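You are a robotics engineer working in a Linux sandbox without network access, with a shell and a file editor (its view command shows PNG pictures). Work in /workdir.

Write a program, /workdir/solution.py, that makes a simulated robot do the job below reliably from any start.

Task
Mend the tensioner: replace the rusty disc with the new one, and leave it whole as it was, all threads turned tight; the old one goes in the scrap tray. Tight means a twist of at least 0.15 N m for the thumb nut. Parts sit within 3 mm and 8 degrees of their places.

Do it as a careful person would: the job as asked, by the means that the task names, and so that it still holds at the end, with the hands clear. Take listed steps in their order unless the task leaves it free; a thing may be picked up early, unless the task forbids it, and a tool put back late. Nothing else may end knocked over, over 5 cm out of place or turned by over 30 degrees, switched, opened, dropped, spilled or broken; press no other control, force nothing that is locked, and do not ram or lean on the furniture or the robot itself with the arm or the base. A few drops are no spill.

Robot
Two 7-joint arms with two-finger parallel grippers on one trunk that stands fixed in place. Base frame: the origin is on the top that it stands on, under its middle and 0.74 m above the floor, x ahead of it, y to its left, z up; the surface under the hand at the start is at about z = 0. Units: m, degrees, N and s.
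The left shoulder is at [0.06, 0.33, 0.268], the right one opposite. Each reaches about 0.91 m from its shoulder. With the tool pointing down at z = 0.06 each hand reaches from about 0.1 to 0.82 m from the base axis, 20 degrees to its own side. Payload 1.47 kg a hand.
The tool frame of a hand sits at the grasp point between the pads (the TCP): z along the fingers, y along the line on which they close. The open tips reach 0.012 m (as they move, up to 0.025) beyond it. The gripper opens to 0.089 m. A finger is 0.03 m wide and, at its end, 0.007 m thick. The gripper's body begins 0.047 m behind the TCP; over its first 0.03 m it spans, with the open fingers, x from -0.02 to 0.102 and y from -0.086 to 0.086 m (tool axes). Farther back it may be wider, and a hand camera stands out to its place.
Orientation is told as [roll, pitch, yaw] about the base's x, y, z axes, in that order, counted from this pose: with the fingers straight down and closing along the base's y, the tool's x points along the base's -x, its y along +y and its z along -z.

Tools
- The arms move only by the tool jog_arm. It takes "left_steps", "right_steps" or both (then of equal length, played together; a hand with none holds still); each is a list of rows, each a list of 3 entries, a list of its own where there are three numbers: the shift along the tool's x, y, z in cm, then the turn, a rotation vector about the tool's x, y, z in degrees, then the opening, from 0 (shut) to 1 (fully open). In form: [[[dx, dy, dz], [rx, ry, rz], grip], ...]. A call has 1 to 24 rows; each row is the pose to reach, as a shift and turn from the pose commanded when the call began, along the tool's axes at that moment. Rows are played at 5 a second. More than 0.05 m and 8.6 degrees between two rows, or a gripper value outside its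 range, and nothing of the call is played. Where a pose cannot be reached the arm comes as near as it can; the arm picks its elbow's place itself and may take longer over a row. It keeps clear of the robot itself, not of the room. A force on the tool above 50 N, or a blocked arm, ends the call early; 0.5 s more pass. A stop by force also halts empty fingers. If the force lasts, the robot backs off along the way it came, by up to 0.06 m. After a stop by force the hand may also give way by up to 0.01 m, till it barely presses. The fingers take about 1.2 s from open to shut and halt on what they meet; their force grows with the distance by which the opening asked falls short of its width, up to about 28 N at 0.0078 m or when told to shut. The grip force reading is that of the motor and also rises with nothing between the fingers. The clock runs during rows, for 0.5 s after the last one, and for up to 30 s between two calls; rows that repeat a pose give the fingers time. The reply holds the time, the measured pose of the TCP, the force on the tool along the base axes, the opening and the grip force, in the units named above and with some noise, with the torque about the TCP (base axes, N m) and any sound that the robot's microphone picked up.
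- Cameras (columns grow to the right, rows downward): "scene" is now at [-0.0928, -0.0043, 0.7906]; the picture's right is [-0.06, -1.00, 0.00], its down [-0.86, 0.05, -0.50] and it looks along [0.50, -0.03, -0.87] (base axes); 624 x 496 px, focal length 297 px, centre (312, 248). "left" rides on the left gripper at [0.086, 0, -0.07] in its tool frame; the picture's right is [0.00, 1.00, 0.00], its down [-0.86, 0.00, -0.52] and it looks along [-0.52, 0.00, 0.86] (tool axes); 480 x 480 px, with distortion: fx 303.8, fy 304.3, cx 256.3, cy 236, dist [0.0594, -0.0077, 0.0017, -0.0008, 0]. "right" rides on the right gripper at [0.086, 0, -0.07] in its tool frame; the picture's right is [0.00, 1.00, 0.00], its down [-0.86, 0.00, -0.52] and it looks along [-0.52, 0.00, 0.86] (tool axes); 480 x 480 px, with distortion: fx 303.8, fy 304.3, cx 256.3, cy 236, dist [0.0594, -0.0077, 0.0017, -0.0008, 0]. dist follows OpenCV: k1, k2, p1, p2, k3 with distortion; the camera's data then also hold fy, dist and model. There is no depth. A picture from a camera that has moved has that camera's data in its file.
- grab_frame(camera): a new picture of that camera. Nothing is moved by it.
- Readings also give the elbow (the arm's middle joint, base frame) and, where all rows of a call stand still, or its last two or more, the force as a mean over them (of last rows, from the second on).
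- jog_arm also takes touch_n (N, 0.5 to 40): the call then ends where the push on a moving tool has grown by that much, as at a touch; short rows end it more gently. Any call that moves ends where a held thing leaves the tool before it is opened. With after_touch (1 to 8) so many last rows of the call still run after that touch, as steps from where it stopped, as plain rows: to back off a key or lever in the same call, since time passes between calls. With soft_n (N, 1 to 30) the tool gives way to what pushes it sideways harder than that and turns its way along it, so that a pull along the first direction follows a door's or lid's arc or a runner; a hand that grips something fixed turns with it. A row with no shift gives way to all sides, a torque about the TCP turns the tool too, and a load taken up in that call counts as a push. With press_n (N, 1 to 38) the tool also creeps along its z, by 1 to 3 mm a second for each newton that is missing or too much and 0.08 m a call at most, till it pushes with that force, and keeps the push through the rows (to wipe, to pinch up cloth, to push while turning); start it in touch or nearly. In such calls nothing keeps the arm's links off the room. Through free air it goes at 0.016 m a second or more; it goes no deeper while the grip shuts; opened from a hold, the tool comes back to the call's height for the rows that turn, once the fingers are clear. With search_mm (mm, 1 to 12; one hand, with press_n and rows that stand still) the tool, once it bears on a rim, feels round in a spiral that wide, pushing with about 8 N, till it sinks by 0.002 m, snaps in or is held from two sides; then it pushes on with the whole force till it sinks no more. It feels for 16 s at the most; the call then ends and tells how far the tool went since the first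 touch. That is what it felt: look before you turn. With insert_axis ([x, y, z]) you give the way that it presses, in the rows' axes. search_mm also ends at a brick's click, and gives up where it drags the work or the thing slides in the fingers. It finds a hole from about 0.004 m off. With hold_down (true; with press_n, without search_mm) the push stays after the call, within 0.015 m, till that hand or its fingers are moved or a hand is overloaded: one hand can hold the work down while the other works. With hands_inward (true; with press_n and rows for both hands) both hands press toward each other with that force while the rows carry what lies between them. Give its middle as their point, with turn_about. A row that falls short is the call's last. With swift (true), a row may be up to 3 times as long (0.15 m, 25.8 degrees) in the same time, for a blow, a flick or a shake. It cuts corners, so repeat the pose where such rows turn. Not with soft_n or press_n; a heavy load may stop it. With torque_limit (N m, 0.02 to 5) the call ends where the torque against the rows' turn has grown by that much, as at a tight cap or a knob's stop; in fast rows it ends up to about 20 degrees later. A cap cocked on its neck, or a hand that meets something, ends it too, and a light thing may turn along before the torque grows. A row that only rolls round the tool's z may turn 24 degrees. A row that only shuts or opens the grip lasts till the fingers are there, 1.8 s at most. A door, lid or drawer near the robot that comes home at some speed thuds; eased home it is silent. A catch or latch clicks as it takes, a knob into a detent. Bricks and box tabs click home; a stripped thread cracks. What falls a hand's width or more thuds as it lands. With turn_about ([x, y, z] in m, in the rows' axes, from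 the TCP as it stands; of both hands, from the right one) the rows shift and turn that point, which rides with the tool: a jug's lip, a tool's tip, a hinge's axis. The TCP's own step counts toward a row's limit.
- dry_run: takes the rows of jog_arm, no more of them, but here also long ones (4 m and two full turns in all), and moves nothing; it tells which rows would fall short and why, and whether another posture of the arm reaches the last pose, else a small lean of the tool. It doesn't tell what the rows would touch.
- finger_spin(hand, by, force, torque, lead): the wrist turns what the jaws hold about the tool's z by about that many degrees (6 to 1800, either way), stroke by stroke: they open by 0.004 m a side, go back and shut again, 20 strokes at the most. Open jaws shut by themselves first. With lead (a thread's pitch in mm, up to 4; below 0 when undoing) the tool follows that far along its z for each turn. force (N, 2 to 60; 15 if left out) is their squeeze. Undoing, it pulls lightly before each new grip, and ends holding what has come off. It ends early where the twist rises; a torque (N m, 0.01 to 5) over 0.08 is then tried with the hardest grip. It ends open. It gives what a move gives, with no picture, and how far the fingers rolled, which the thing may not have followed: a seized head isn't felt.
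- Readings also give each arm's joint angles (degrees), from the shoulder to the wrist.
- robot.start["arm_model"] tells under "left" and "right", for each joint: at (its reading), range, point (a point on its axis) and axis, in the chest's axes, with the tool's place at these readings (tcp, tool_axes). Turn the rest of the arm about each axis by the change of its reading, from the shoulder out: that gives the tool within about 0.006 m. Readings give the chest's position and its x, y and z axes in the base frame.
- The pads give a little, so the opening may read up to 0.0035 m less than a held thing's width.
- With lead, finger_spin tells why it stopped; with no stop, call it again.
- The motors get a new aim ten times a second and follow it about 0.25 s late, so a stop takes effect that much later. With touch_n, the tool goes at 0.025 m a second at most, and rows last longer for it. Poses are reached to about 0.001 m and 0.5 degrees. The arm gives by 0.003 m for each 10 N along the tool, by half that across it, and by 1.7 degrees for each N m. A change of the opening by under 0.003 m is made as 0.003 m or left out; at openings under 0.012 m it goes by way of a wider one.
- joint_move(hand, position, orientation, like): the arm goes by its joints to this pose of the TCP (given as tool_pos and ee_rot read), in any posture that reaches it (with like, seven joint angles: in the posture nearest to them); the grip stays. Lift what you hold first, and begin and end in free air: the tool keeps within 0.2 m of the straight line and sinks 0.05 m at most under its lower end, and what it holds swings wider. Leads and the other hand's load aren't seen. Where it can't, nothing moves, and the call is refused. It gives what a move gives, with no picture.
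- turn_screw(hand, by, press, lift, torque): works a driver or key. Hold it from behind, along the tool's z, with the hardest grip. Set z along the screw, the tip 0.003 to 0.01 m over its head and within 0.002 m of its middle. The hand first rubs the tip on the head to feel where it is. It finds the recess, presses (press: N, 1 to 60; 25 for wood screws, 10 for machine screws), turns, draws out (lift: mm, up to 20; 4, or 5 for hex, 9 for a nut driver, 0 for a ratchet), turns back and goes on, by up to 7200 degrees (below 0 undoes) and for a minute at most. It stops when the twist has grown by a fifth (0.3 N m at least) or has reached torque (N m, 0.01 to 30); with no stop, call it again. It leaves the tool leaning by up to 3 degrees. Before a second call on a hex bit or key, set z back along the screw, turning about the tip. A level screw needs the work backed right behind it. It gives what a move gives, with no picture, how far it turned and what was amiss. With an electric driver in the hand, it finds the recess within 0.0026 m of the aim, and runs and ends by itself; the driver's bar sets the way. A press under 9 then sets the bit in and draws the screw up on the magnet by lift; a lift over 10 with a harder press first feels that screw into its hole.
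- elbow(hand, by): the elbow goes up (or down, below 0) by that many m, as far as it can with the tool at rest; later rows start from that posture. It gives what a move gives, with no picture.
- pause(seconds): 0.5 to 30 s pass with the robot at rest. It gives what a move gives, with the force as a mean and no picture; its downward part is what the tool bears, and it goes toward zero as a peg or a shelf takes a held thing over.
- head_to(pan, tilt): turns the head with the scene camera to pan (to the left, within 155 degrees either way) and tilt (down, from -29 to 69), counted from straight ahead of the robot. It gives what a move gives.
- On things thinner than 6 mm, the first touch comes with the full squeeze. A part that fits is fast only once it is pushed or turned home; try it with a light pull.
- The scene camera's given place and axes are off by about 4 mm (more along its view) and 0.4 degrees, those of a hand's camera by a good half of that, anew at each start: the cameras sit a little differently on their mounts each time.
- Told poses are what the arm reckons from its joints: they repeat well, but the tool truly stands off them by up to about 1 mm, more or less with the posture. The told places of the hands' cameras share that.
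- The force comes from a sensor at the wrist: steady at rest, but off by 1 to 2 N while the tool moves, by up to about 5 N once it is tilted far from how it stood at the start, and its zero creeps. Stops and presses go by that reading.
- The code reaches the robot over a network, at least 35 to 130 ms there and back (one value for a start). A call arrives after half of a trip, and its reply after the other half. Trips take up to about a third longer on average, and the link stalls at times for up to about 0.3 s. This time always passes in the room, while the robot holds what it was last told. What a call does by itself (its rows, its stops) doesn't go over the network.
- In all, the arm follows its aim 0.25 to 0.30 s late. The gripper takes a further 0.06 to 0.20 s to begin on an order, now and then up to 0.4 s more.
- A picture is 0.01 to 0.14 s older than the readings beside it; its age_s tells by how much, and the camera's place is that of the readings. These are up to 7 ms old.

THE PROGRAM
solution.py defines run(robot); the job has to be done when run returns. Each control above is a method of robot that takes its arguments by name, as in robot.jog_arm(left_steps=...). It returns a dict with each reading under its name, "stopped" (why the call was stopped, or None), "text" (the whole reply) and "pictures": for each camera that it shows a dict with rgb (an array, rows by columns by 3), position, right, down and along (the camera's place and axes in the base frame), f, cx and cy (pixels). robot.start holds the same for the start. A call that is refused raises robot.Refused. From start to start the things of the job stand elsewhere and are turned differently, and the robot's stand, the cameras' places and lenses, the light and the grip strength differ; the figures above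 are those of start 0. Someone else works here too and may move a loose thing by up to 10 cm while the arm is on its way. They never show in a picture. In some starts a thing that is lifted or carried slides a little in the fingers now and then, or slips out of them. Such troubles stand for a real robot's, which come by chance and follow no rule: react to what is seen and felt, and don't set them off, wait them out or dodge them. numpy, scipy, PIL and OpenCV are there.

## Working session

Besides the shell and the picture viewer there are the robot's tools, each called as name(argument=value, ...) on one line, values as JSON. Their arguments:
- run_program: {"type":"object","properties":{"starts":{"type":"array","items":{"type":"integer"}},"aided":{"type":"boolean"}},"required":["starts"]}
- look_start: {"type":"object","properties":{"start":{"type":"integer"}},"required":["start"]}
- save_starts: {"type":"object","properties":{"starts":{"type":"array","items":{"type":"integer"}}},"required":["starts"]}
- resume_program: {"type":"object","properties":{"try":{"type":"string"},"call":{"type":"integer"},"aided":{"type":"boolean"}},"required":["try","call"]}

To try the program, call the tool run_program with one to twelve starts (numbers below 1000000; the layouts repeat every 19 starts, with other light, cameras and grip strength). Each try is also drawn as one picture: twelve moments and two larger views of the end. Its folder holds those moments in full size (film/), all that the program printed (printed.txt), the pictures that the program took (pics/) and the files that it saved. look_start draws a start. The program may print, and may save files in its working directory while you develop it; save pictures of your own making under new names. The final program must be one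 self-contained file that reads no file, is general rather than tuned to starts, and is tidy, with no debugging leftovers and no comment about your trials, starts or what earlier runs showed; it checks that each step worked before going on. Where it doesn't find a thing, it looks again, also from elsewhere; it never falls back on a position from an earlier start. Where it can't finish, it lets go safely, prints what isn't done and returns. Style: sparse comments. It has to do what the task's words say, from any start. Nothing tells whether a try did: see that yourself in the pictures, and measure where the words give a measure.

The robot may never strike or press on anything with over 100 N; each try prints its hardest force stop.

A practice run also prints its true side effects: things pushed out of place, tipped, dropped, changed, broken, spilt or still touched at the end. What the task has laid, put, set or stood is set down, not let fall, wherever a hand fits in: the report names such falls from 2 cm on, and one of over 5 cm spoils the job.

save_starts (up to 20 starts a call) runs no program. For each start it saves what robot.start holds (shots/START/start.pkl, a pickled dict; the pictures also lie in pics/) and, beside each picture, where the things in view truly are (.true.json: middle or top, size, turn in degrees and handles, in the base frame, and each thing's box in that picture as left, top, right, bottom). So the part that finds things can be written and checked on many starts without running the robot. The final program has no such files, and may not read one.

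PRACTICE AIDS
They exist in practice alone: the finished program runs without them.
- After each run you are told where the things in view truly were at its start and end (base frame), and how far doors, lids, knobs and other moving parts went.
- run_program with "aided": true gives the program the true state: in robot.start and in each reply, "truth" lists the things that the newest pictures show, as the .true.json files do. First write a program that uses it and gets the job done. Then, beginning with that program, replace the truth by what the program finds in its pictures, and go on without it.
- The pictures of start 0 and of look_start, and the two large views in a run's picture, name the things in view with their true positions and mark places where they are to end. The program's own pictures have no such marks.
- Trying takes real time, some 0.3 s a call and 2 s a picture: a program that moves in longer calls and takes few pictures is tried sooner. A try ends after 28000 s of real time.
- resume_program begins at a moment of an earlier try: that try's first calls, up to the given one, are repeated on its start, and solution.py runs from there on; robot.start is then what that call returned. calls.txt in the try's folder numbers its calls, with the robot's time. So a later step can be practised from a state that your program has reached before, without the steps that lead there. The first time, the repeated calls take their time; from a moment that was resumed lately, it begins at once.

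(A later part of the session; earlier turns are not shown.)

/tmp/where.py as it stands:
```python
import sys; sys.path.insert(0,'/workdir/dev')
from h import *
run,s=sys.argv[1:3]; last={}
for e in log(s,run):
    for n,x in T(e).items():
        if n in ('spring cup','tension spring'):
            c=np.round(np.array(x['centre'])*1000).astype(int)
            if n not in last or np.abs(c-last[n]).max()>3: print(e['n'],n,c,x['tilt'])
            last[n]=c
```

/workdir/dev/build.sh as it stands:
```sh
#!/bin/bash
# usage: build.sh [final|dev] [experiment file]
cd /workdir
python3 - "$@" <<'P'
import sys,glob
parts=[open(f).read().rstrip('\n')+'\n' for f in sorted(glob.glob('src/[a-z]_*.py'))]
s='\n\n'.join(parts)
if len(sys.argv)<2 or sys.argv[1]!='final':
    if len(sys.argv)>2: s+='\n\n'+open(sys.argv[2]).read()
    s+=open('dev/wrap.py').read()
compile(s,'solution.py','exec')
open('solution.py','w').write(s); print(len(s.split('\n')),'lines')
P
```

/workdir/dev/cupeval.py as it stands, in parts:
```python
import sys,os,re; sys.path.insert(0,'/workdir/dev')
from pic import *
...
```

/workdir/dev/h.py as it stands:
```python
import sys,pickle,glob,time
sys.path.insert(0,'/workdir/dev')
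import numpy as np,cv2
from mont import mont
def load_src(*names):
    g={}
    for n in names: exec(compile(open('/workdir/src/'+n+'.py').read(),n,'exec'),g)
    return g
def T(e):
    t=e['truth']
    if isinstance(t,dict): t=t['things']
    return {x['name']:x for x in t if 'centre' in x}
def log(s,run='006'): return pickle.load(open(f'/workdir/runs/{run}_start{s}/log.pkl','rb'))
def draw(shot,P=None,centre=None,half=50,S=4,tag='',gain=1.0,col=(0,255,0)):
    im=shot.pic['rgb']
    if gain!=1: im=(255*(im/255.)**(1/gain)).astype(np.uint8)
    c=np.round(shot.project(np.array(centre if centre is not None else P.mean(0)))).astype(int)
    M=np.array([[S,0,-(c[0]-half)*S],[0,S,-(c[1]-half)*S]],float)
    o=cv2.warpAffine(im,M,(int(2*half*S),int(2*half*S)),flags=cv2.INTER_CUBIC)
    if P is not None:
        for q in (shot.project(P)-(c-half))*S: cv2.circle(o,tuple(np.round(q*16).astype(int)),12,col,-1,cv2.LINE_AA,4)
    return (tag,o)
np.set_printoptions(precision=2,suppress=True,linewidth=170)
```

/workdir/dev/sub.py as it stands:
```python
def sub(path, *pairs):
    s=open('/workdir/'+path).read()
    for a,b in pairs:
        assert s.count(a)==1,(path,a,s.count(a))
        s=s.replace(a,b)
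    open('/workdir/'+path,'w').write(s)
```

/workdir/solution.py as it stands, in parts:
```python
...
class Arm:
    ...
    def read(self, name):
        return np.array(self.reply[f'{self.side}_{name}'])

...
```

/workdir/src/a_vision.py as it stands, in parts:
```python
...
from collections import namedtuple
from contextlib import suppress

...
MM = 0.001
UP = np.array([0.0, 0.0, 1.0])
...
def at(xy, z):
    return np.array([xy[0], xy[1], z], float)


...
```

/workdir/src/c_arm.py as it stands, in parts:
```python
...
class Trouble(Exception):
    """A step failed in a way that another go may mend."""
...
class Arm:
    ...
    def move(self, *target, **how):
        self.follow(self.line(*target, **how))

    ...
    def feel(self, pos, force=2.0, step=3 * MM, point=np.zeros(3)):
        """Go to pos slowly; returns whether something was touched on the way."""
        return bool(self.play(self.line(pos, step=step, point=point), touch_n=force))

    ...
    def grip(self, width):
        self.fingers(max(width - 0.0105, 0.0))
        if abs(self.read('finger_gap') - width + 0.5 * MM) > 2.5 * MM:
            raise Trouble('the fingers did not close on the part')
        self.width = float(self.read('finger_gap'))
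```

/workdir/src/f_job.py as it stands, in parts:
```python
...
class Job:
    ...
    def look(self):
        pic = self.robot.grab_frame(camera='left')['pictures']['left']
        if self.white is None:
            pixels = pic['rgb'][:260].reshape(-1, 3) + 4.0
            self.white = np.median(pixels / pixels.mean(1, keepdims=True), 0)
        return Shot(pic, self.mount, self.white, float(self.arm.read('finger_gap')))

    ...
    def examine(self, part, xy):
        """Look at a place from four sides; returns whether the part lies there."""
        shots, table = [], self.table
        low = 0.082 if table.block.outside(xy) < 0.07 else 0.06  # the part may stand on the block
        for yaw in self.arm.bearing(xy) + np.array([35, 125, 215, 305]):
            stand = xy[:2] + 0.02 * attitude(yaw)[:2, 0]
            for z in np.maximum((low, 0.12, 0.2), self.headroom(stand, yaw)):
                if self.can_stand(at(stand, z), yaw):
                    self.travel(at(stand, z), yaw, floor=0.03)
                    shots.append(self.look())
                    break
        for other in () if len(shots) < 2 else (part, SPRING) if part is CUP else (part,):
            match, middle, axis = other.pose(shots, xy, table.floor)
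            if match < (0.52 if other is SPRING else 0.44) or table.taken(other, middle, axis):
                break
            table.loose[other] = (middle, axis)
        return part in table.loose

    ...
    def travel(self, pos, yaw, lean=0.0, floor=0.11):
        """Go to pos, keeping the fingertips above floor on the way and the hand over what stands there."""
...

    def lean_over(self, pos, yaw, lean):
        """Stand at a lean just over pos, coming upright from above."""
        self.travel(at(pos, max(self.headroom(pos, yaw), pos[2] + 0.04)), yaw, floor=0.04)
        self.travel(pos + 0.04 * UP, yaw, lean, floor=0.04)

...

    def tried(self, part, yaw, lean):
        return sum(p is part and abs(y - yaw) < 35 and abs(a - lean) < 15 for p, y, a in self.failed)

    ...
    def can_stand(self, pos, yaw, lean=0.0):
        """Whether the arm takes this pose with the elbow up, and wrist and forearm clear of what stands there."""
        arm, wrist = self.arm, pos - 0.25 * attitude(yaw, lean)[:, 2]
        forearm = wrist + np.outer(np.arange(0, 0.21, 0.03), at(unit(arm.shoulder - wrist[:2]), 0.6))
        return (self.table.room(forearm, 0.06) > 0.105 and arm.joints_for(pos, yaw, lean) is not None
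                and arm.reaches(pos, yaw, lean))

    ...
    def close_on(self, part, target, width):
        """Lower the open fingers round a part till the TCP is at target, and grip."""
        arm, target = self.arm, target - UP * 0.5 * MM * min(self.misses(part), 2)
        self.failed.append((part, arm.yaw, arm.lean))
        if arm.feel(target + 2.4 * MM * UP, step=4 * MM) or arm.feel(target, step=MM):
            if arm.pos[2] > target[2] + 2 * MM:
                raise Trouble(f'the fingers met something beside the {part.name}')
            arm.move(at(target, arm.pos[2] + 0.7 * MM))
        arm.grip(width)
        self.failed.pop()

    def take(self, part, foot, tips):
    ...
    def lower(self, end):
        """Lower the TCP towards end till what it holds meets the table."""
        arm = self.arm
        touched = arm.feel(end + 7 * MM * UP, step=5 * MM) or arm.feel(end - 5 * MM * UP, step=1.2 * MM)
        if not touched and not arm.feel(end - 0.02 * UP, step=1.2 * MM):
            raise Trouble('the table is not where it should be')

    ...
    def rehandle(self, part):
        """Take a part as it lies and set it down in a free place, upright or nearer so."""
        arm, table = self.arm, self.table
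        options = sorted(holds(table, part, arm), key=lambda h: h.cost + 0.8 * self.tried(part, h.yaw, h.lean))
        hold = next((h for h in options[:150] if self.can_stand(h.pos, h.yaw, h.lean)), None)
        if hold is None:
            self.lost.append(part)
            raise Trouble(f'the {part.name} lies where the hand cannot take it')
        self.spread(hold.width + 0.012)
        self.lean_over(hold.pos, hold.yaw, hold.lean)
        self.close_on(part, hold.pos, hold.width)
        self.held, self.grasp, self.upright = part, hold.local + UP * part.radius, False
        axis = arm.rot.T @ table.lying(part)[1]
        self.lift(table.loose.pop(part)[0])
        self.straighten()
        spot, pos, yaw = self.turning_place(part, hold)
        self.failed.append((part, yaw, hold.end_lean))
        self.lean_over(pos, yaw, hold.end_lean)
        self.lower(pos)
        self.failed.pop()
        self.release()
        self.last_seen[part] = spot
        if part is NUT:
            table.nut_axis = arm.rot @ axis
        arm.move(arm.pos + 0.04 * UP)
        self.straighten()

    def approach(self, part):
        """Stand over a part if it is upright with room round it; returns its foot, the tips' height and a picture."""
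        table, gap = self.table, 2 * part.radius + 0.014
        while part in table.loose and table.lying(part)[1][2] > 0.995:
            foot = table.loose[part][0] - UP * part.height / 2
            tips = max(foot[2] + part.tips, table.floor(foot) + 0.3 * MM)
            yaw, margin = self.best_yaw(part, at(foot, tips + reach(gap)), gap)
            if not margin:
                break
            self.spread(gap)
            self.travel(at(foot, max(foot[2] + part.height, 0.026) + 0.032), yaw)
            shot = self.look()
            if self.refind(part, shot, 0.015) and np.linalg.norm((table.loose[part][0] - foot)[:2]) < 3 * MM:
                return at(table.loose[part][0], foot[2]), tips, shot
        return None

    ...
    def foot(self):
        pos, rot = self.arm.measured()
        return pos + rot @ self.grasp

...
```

```bash
cd /workdir && grep -n "^from\|^import" src/a_vision.py && python3 - <<'E'
import sys; sys.path.insert(0,'/workdir/dev')
from sub import sub
sub('src/a_vision.py',("from contextlib import suppress","from contextlib import contextmanager, suppress"))
sub('src/f_job.py',
("""                if self.can_stand(at(stand, z), yaw):
                    self.travel(at(stand, z), yaw, floor=0.03)
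                    shots.append(self.look())
""","""                if self.can_stand(at(stand, z), yaw) and self.gets_to(at(stand, z), yaw):
                    shots.append(self.look())
"""),
("""    def lean_over(self, pos, yaw, lean):
""","""    def gets_to(self, pos, yaw):
        \"\"\"Travel low to pos; where the way is barred, rise instead.\"\"\"
        with suppress(Trouble):
            self.travel(pos, yaw, floor=0.03)
            return True
        self.arm.move(at(self.arm.pos, max(self.arm.pos[2], 0.16)))
        return False

    def lean_over(self, pos, yaw, lean):
"""),
("""    def tried(self, part, yaw, lean):
""","""    @contextmanager
    def trying(self, part, yaw, lean=0.0):
        \"\"\"Note a way of handling a part as failed, unless all goes well.\"\"\"
        self.failed.append((part, yaw, lean))
        yield
        self.failed.pop()

    def tried(self, part, yaw, lean):
"""),
("""        self.failed.append((part, arm.yaw, arm.lean))
        if arm.feel(target + 2.4 * MM * UP, step=4 * MM) or arm.feel(target, step=MM):
            if arm.pos[2] > target[2] + 2 * MM:
                raise Trouble(f'the fingers met something beside the {part.name}')
            arm.move(at(target, arm.pos[2] + 0.7 * MM))
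        arm.grip(width)
        self.failed.pop()
""","""        with self.trying(part, arm.yaw, arm.lean):
            if arm.feel(target + 2.4 * MM * UP, step=4 * MM) or arm.feel(target, step=MM):
                if arm.pos[2] > target[2] + 2 * MM:
                    raise Trouble(f'the fingers met something beside the {part.name}')
                arm.move(at(target, arm.pos[2] + 0.7 * MM))
            arm.grip(width)
"""),
("""        self.lean_over(hold.pos, hold.yaw, hold.lean)
        self.close_on""","""        with self.trying(part, hold.yaw, hold.lean):
            self.lean_over(hold.pos, hold.yaw, hold.lean)
        self.close_on"""),
("""        self.failed.append((part, yaw, hold.end_lean))
        self.lean_over(pos, yaw, hold.end_lean)
        self.lower(pos)
        self.failed.pop()
""","""        with self.trying(part, yaw, hold.end_lean):
            self.lean_over(pos, yaw, hold.end_lean)
            self.lower(pos)
"""),
("""            self.travel(at(foot, max(foot[2] + part.height, 0.026) + 0.032), yaw)
""","""            with self.trying(part, yaw):
                self.travel(at(foot, max(foot[2] + part.height, 0.026) + 0.032), yaw)
"""))
E
bash dev/build.sh dev dev/x_near.py
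```

```text
6:from collections import namedtuple
7:from contextlib import suppress
9:import numpy as np
10:import cv2
11:from scipy.ndimage import gaussian_filter
12:from scipy.optimize import least_squares
13:from scipy.spatial.transform import Rotation as Rot
1671 lines
```

run_program(starts=[1,20,39,58], aided=true)

```text
start 1: the program ran to its end; ended at 1387 s after 660 calls; force stops 0; side effects: none; picture: runs/050_start1/film.png
truly, at the start (base frame, m): tensioner block middle [0.179, 0.044, 0.048], turned -75.0 degrees; new disc middle [0.316, 0.081, 0.019], turned -63.0 degrees; number ring middle [0.179, 0.044, 0.082], turned -75.0 degrees; thumb nut middle [0.179, 0.044, 0.093], turned -75.0 degrees; scrap tray top [0.298, -0.033, 0.004], turned -90.0 degrees; tensioner leaflet middle [0.599, 0.138, 0.133], turned -86.0 degrees; parts board middle [0.358, 0.257, 0.013], turned 0.0 degrees; short frame clamp middle [0.438, 0.412, 0.007], turned -102.0 degrees; scrap tray middle [0.298, -0.033, 0.009], turned -90.0 degrees; long frame clamp middle [0.298, 0.412, 0.007], turned -2.0 degrees; spare disc holder middle [0.316, 0.081, 0.013], turned -63.0 degrees; patchwork strip middle [0.453, 0.587, 0.027], turned -90.0 degrees; border frame middle [0.313, 0.587, 0.018], turned -90.0 degrees
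truly, at the end (base frame, m): tensioner block middle [0.179, 0.044, 0.048], turned -75.0 degrees; new disc middle [0.18, 0.043, 0.053], turned -55.0 degrees; spring cup middle [0.179, 0.044, 0.06], turned 33.0 degrees; number ring middle [0.284, 0.162, 0.005], turned -75.0 degrees; thumb nut middle [0.206, -0.06, 0.006], turned -47.0 degrees; rusty disc middle [0.296, -0.036, 0.007], turned -84.0 degrees; scrap tray top [0.298, -0.033, 0.004], turned -90.0 degrees; spare disc holder middle [0.316, 0.08, 0.013], turned -63.0 degrees; scrap tray middle [0.298, -0.033, 0.009], turned -90.0 degrees; tensioner leaflet middle [0.599, 0.138, 0.133], turned -86.0 degrees; parts board middle [0.358, 0.257, 0.013], turned 0.0 degrees
[111] DROP spring cup  [-17.4  15.3 135. ]
[114] T: Trouble the part slipped from the fingers
[191] T: Trouble the fingers did not close on the part
[217] T: Trouble the fingers did not close on the part
[241] T: Trouble the fingers did not close on the part
[425] T: Trouble the spring is not to be found
[541] T: Trouble the spring is not to be found
[657] T: Trouble the spring is not to be found
[660] Not done: the spring is not fitted; the number ring is not fitted; the thumb nut is not fitted; the thumb nut has not been tightened. Last trouble: the spring is not to be found.
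END 1386.8 False tight False scrapped True

start 20: the program ran to its end; ended at 1220 s after 608 calls; force stops 0; side effects: none; picture: runs/050_start20/film.png
truly, at the start (base frame, m): tensioner block middle [0.179, 0.044, 0.048], turned -75.0 degrees; new disc middle [0.316, 0.081, 0.019], turned -63.0 degrees; number ring middle [0.179, 0.044, 0.082], turned -75.0 degrees; thumb nut middle [0.179, 0.044, 0.093], turned -75.0 degrees; scrap tray top [0.298, -0.033, 0.004], turned -90.0 degrees; tensioner leaflet middle [0.599, 0.138, 0.133], turned -86.0 degrees; parts board middle [0.358, 0.257, 0.013], turned 0.0 degrees; scrap tray middle [0.298, -0.033, 0.009], turned -90.0 degrees; spare disc holder middle [0.316, 0.081, 0.013], turned -63.0 degrees; short frame clamp middle [0.438, 0.412, 0.007], turned -102.0 degrees; long frame clamp middle [0.298, 0.412, 0.007], turned -2.0 degrees
truly, at the end (base frame, m): tensioner block middle [0.179, 0.044, 0.048], turned -75.0 degrees; new disc middle [0.179, 0.044, 0.052], turned -61.0 degrees; spring cup middle [0.18, 0.044, 0.059], turned -132.0 degrees; number ring middle [0.179, 0.043, 0.082], turned -72.0 degrees; thumb nut middle [0.179, 0.044, 0.093], turned 167.0 degrees; rusty disc middle [0.299, -0.038, 0.007], turned -85.0 degrees; scrap tray top [0.298, -0.033, 0.004], turned -90.0 degrees; spare disc holder middle [0.316, 0.081, 0.013], turned -63.0 degrees; scrap tray middle [0.298, -0.033, 0.009], turned -90.0 degrees; tensioner leaflet middle [0.599, 0.138, 0.133], turned -86.0 degrees; parts board middle [0.358, 0.257, 0.013], turned 0.0 degrees
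[164] DROP spring cup back [ -5.1  29.  135. ]
[167] T: Trouble the part slipped from the fingers
[352] T: Trouble the part slipped from the fingers
END 1220.3 True tight True scrapped True

start 39: the program ran to its end; ended at 771 s after 408 calls; force stops 0; side effects: none; picture: runs/050_start39/film.png
truly, at the start (base frame, m): tensioner block middle [0.179, 0.044, 0.048], turned -75.0 degrees; new disc middle [0.316, 0.081, 0.019], turned -63.0 degrees; number ring middle [0.179, 0.044, 0.082], turned -75.0 degrees; thumb nut middle [0.179, 0.044, 0.093], turned -75.0 degrees; scrap tray top [0.298, -0.033, 0.004], turned -90.0 degrees; scrap tray middle [0.298, -0.033, 0.009], turned -90.0 degrees; parts board middle [0.358, 0.257, 0.013], turned 0.0 degrees; spare disc holder middle [0.316, 0.081, 0.013], turned -63.0 degrees; tensioner leaflet middle [0.599, 0.138, 0.133], turned -86.0 degrees; long frame clamp middle [0.298, 0.412, 0.007], turned -2.0 degrees; short frame clamp middle [0.438, 0.412, 0.007], turned -102.0 degrees
truly, at the end (base frame, m): tensioner block middle [0.179, 0.044, 0.048], turned -75.0 degrees; new disc middle [0.178, 0.044, 0.052], turned -62.0 degrees; spring cup middle [0.179, 0.044, 0.059], turned -165.0 degrees; number ring middle [0.179, 0.044, 0.082], turned -76.0 degrees; thumb nut middle [0.179, 0.044, 0.093], turned 171.0 degrees; rusty disc middle [0.299, -0.031, 0.007], turned -86.0 degrees; scrap tray top [0.298, -0.033, 0.004], turned -90.0 degrees; spare disc holder middle [0.316, 0.08, 0.013], turned -63.0 degrees; scrap tray middle [0.298, -0.033, 0.009], turned -90.0 degrees; tensioner leaflet middle [0.599, 0.138, 0.133], turned -86.0 degrees; parts board middle [0.358, 0.257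, 0.013], turned 0.0 degrees
[111] DROP spring cup  [-28.8  29.2 135. ]
[114] T: Trouble the part slipped from the fingers
END 770.8 True tight True scrapped True

start 58: the program ran to its end; ended at 498 s after 287 calls; force stops 0; side effects: none; picture: runs/050_start58/film.png
truly, at the start (base frame, m): tensioner block middle [0.179, 0.044, 0.048], turned -75.0 degrees; new disc middle [0.316, 0.081, 0.019], turned -63.0 degrees; number ring middle [0.179, 0.044, 0.082], turned -75.0 degrees; thumb nut middle [0.179, 0.044, 0.093], turned -75.0 degrees; scrap tray top [0.298, -0.033, 0.004], turned -90.0 degrees; short frame clamp middle [0.438, 0.412, 0.007], turned -102.0 degrees; tensioner leaflet middle [0.599, 0.138, 0.133], turned -86.0 degrees; parts board middle [0.358, 0.257, 0.013], turned 0.0 degrees; scrap tray middle [0.298, -0.033, 0.009], turned -90.0 degrees; long frame clamp middle [0.298, 0.412, 0.007], turned -2.0 degrees; spare disc holder middle [0.316, 0.081, 0.013], turned -63.0 degrees; patchwork strip middle [0.453, 0.587, 0.027], turned -90.0 degrees; border frame middle [0.313, 0.587, 0.018], turned -90.0 degrees
truly, at the end (base frame, m): 
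[126] DROP rusty disc  [-18.  -22.5 135. ]
[129] T: Trouble the part slipped from the fingers
END 497.9 True tight True scrapped True
```

```bash
cd /workdir; python3 /tmp/where.py 050 1; grep -E "= suspects|= pose|!!!|= close_on" runs/050_start1/trace.txt | cut -c1-150 | sed -n 4,34p; tail -4 runs/050_start58/trace.txt | cut -c1-200
```

```text
7 spring cup [179  44  59] 0
10 tension spring [179  44  68] 0
120 spring cup [157  64  31] 180
126 tension spring [-44 242  10] 0
286 spring cup [419  -3   5] 0
309 spring cup [179  44 113] 0
315 spring cup [179  44  60] 0
!!! DROP spring cup  [-17.4  15.3 135. ]
!!! T: Trouble the part slipped from the fingers
      = pose (spring cup) (0.7701, [157.1  64.7  31.5], [ 0.  0. -1.])
      = pose (spring) (0.2188, [140.4  38.3  33.5], [0.9 0.3 0. ])
      = close_on rusty disc [179.3  44.4  75.5] yaw 20 lean 0 w 32
      = close_on new disc [316.2  80.7  36.5] yaw 20 lean 0 w 32
      = pose (spring cup) (0.7541, [157.3  64.8  31.4], [ 0.  0. -1.])
      = pose (spring) (0.5149, [179.9  43.7  41. ], [0. 0. 1.])
      = close_on spring cup [167.1  56.6  49.1] yaw -39 lean 66 w 25
!!! T: Trouble the fingers did not close on the part
      = pose (spring cup) (0.7695, [156.7  64.1  31.1], [ 0. -0. -1.])
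      = pose (spring) (0.5075, [180.1  43.8  41. ], [0. 0. 1.])
      = close_on spring cup [165.3  56.9  54.2] yaw -40 lean 43 w 25
!!! T: Trouble the fingers did not close on the part
      = pose (spring cup) (0.7681, [156.6  63.8  31.3], [ 0. -0. -1.])
      = pose (spring) (0.495, [179.5  43.9  41. ], [0. 0. 1.])
      = close_on spring cup [163.5  58.   56.5] yaw 140 lean -43 w 25
!!! T: Trouble the fingers did not close on the part
      = pose (spring cup) (0.7618, [155.8  62.6  31. ], [ 0. -0. -1.])
      = pose (spring) (0.5648, [165.6  42.8  44.1], [705.4 -49.3 707.1])
      = close_on spring cup [155.3  63.5  57.8] yaw 119 lean -22 w 25
      = pose (spring cup) (0.8397, [419.1  -2.8   4.6], [0. 0. 1.])
      = pose (spring) (0.3136, [422.4  -3.   13.1], [-395.4 -586.2  707.1])
      = close_on spring cup [419.2  -2.5  27.5] yaw 19 lean 0 w 25
      = pose (spring) (0.4074, [164.6  31.8  44.1], [586.2 395.4 707.1])
      = suspects (spring) ([208.  22.], [186.  10.], [216.  46.], [218. -78.], [200. -38.], [290. 134.])
      = pose (spring) (0.3185, [224.4  36.4  20.5], [1.  0.3 0. ])
      = pose (spring) (0.331, [174.8  -7.2   8.5], [-0.2  1.   0. ])
      = pose (spring) (0.3971, [220.4  41.8  17.6], [-879.3 -294.2  374.6])
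      = pose (spring) (0.5719, [206.4 -61.6  10. ], [0. 0. 1.])
      = pose (spring) (0.7135, [205.  -60.2  10. ], [0. 0. 1.])
286 PIC find_tray<check_scrap 
      = locate (rusty disc) ([300. -34.   4.], 0.8356)
287 497.9 nfollow<travel<stand_high [339.6  21.2 300.5] [0.2, -0.2, 0.5] F [0.3, -0.1, 0.4] T 0.03 g 0.04 q3 10 q7 -133  e[-0.4  1.2  0.5]
mount [-1.02035261 -0.24617482 -4.73051167 -2.86667467  0.17540407 -0.12504249] wall 0.4960000000000005
```

View /workdir/runs/050_start58/film.png

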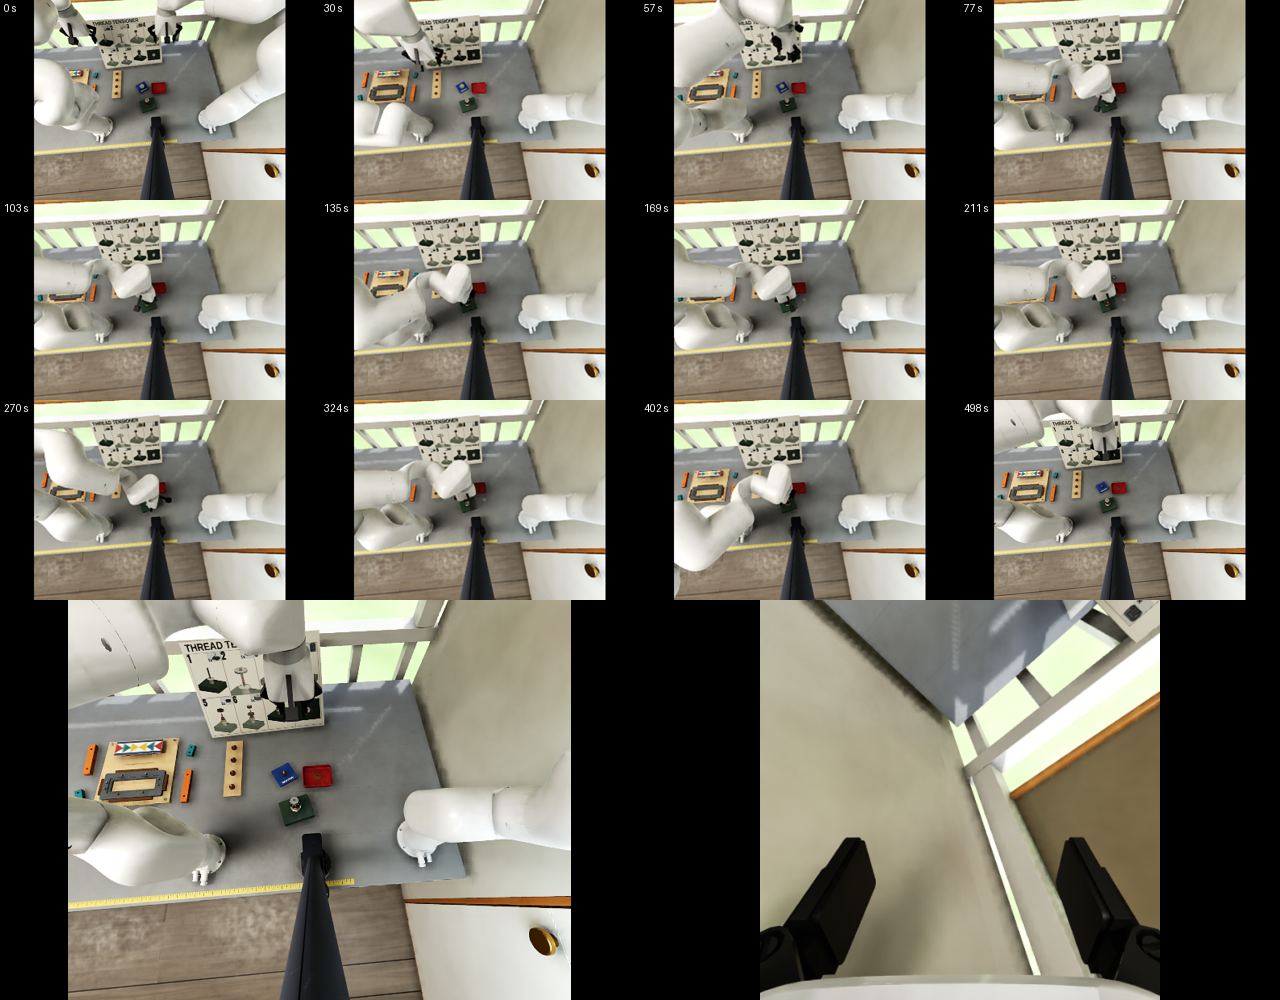

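```bash
cd /workdir && cat dev/build.sh && bash dev/build.sh final && wc solution.py && awk 'length>120' solution.py | wc -l && python3 -m pyflakes solution.py; python3 -c "import ast;ast.parse(open('solution.py').read())" && grep -n "truth\|open(\|imwrite\|save\|pickle\|DEBUG\|dev" solution.py
```

```text
#!/bin/bash
# usage: build.sh [final|dev] [experiment file]
cd /workdir
python3 - "$@" <<'P'
import sys,glob
parts=[open(f).read().rstrip('\n')+'\n' for f in sorted(glob.glob('src/[a-z]_*.py'))]
s='\n\n'.join(parts)
if len(sys.argv)<2 or sys.argv[1]!='final':
    if len(sys.argv)>2: s+='\n\n'+open(sys.argv[2]).read()
    s+=open('dev/wrap.py').read()
compile(s,'solution.py','exec')
open('solution.py','w').write(s); print(len(s.split('\n')),'lines')
P
1554 lines
 1553  9528 75274 solution.py
0
python3.13: No module named pyflakes
```

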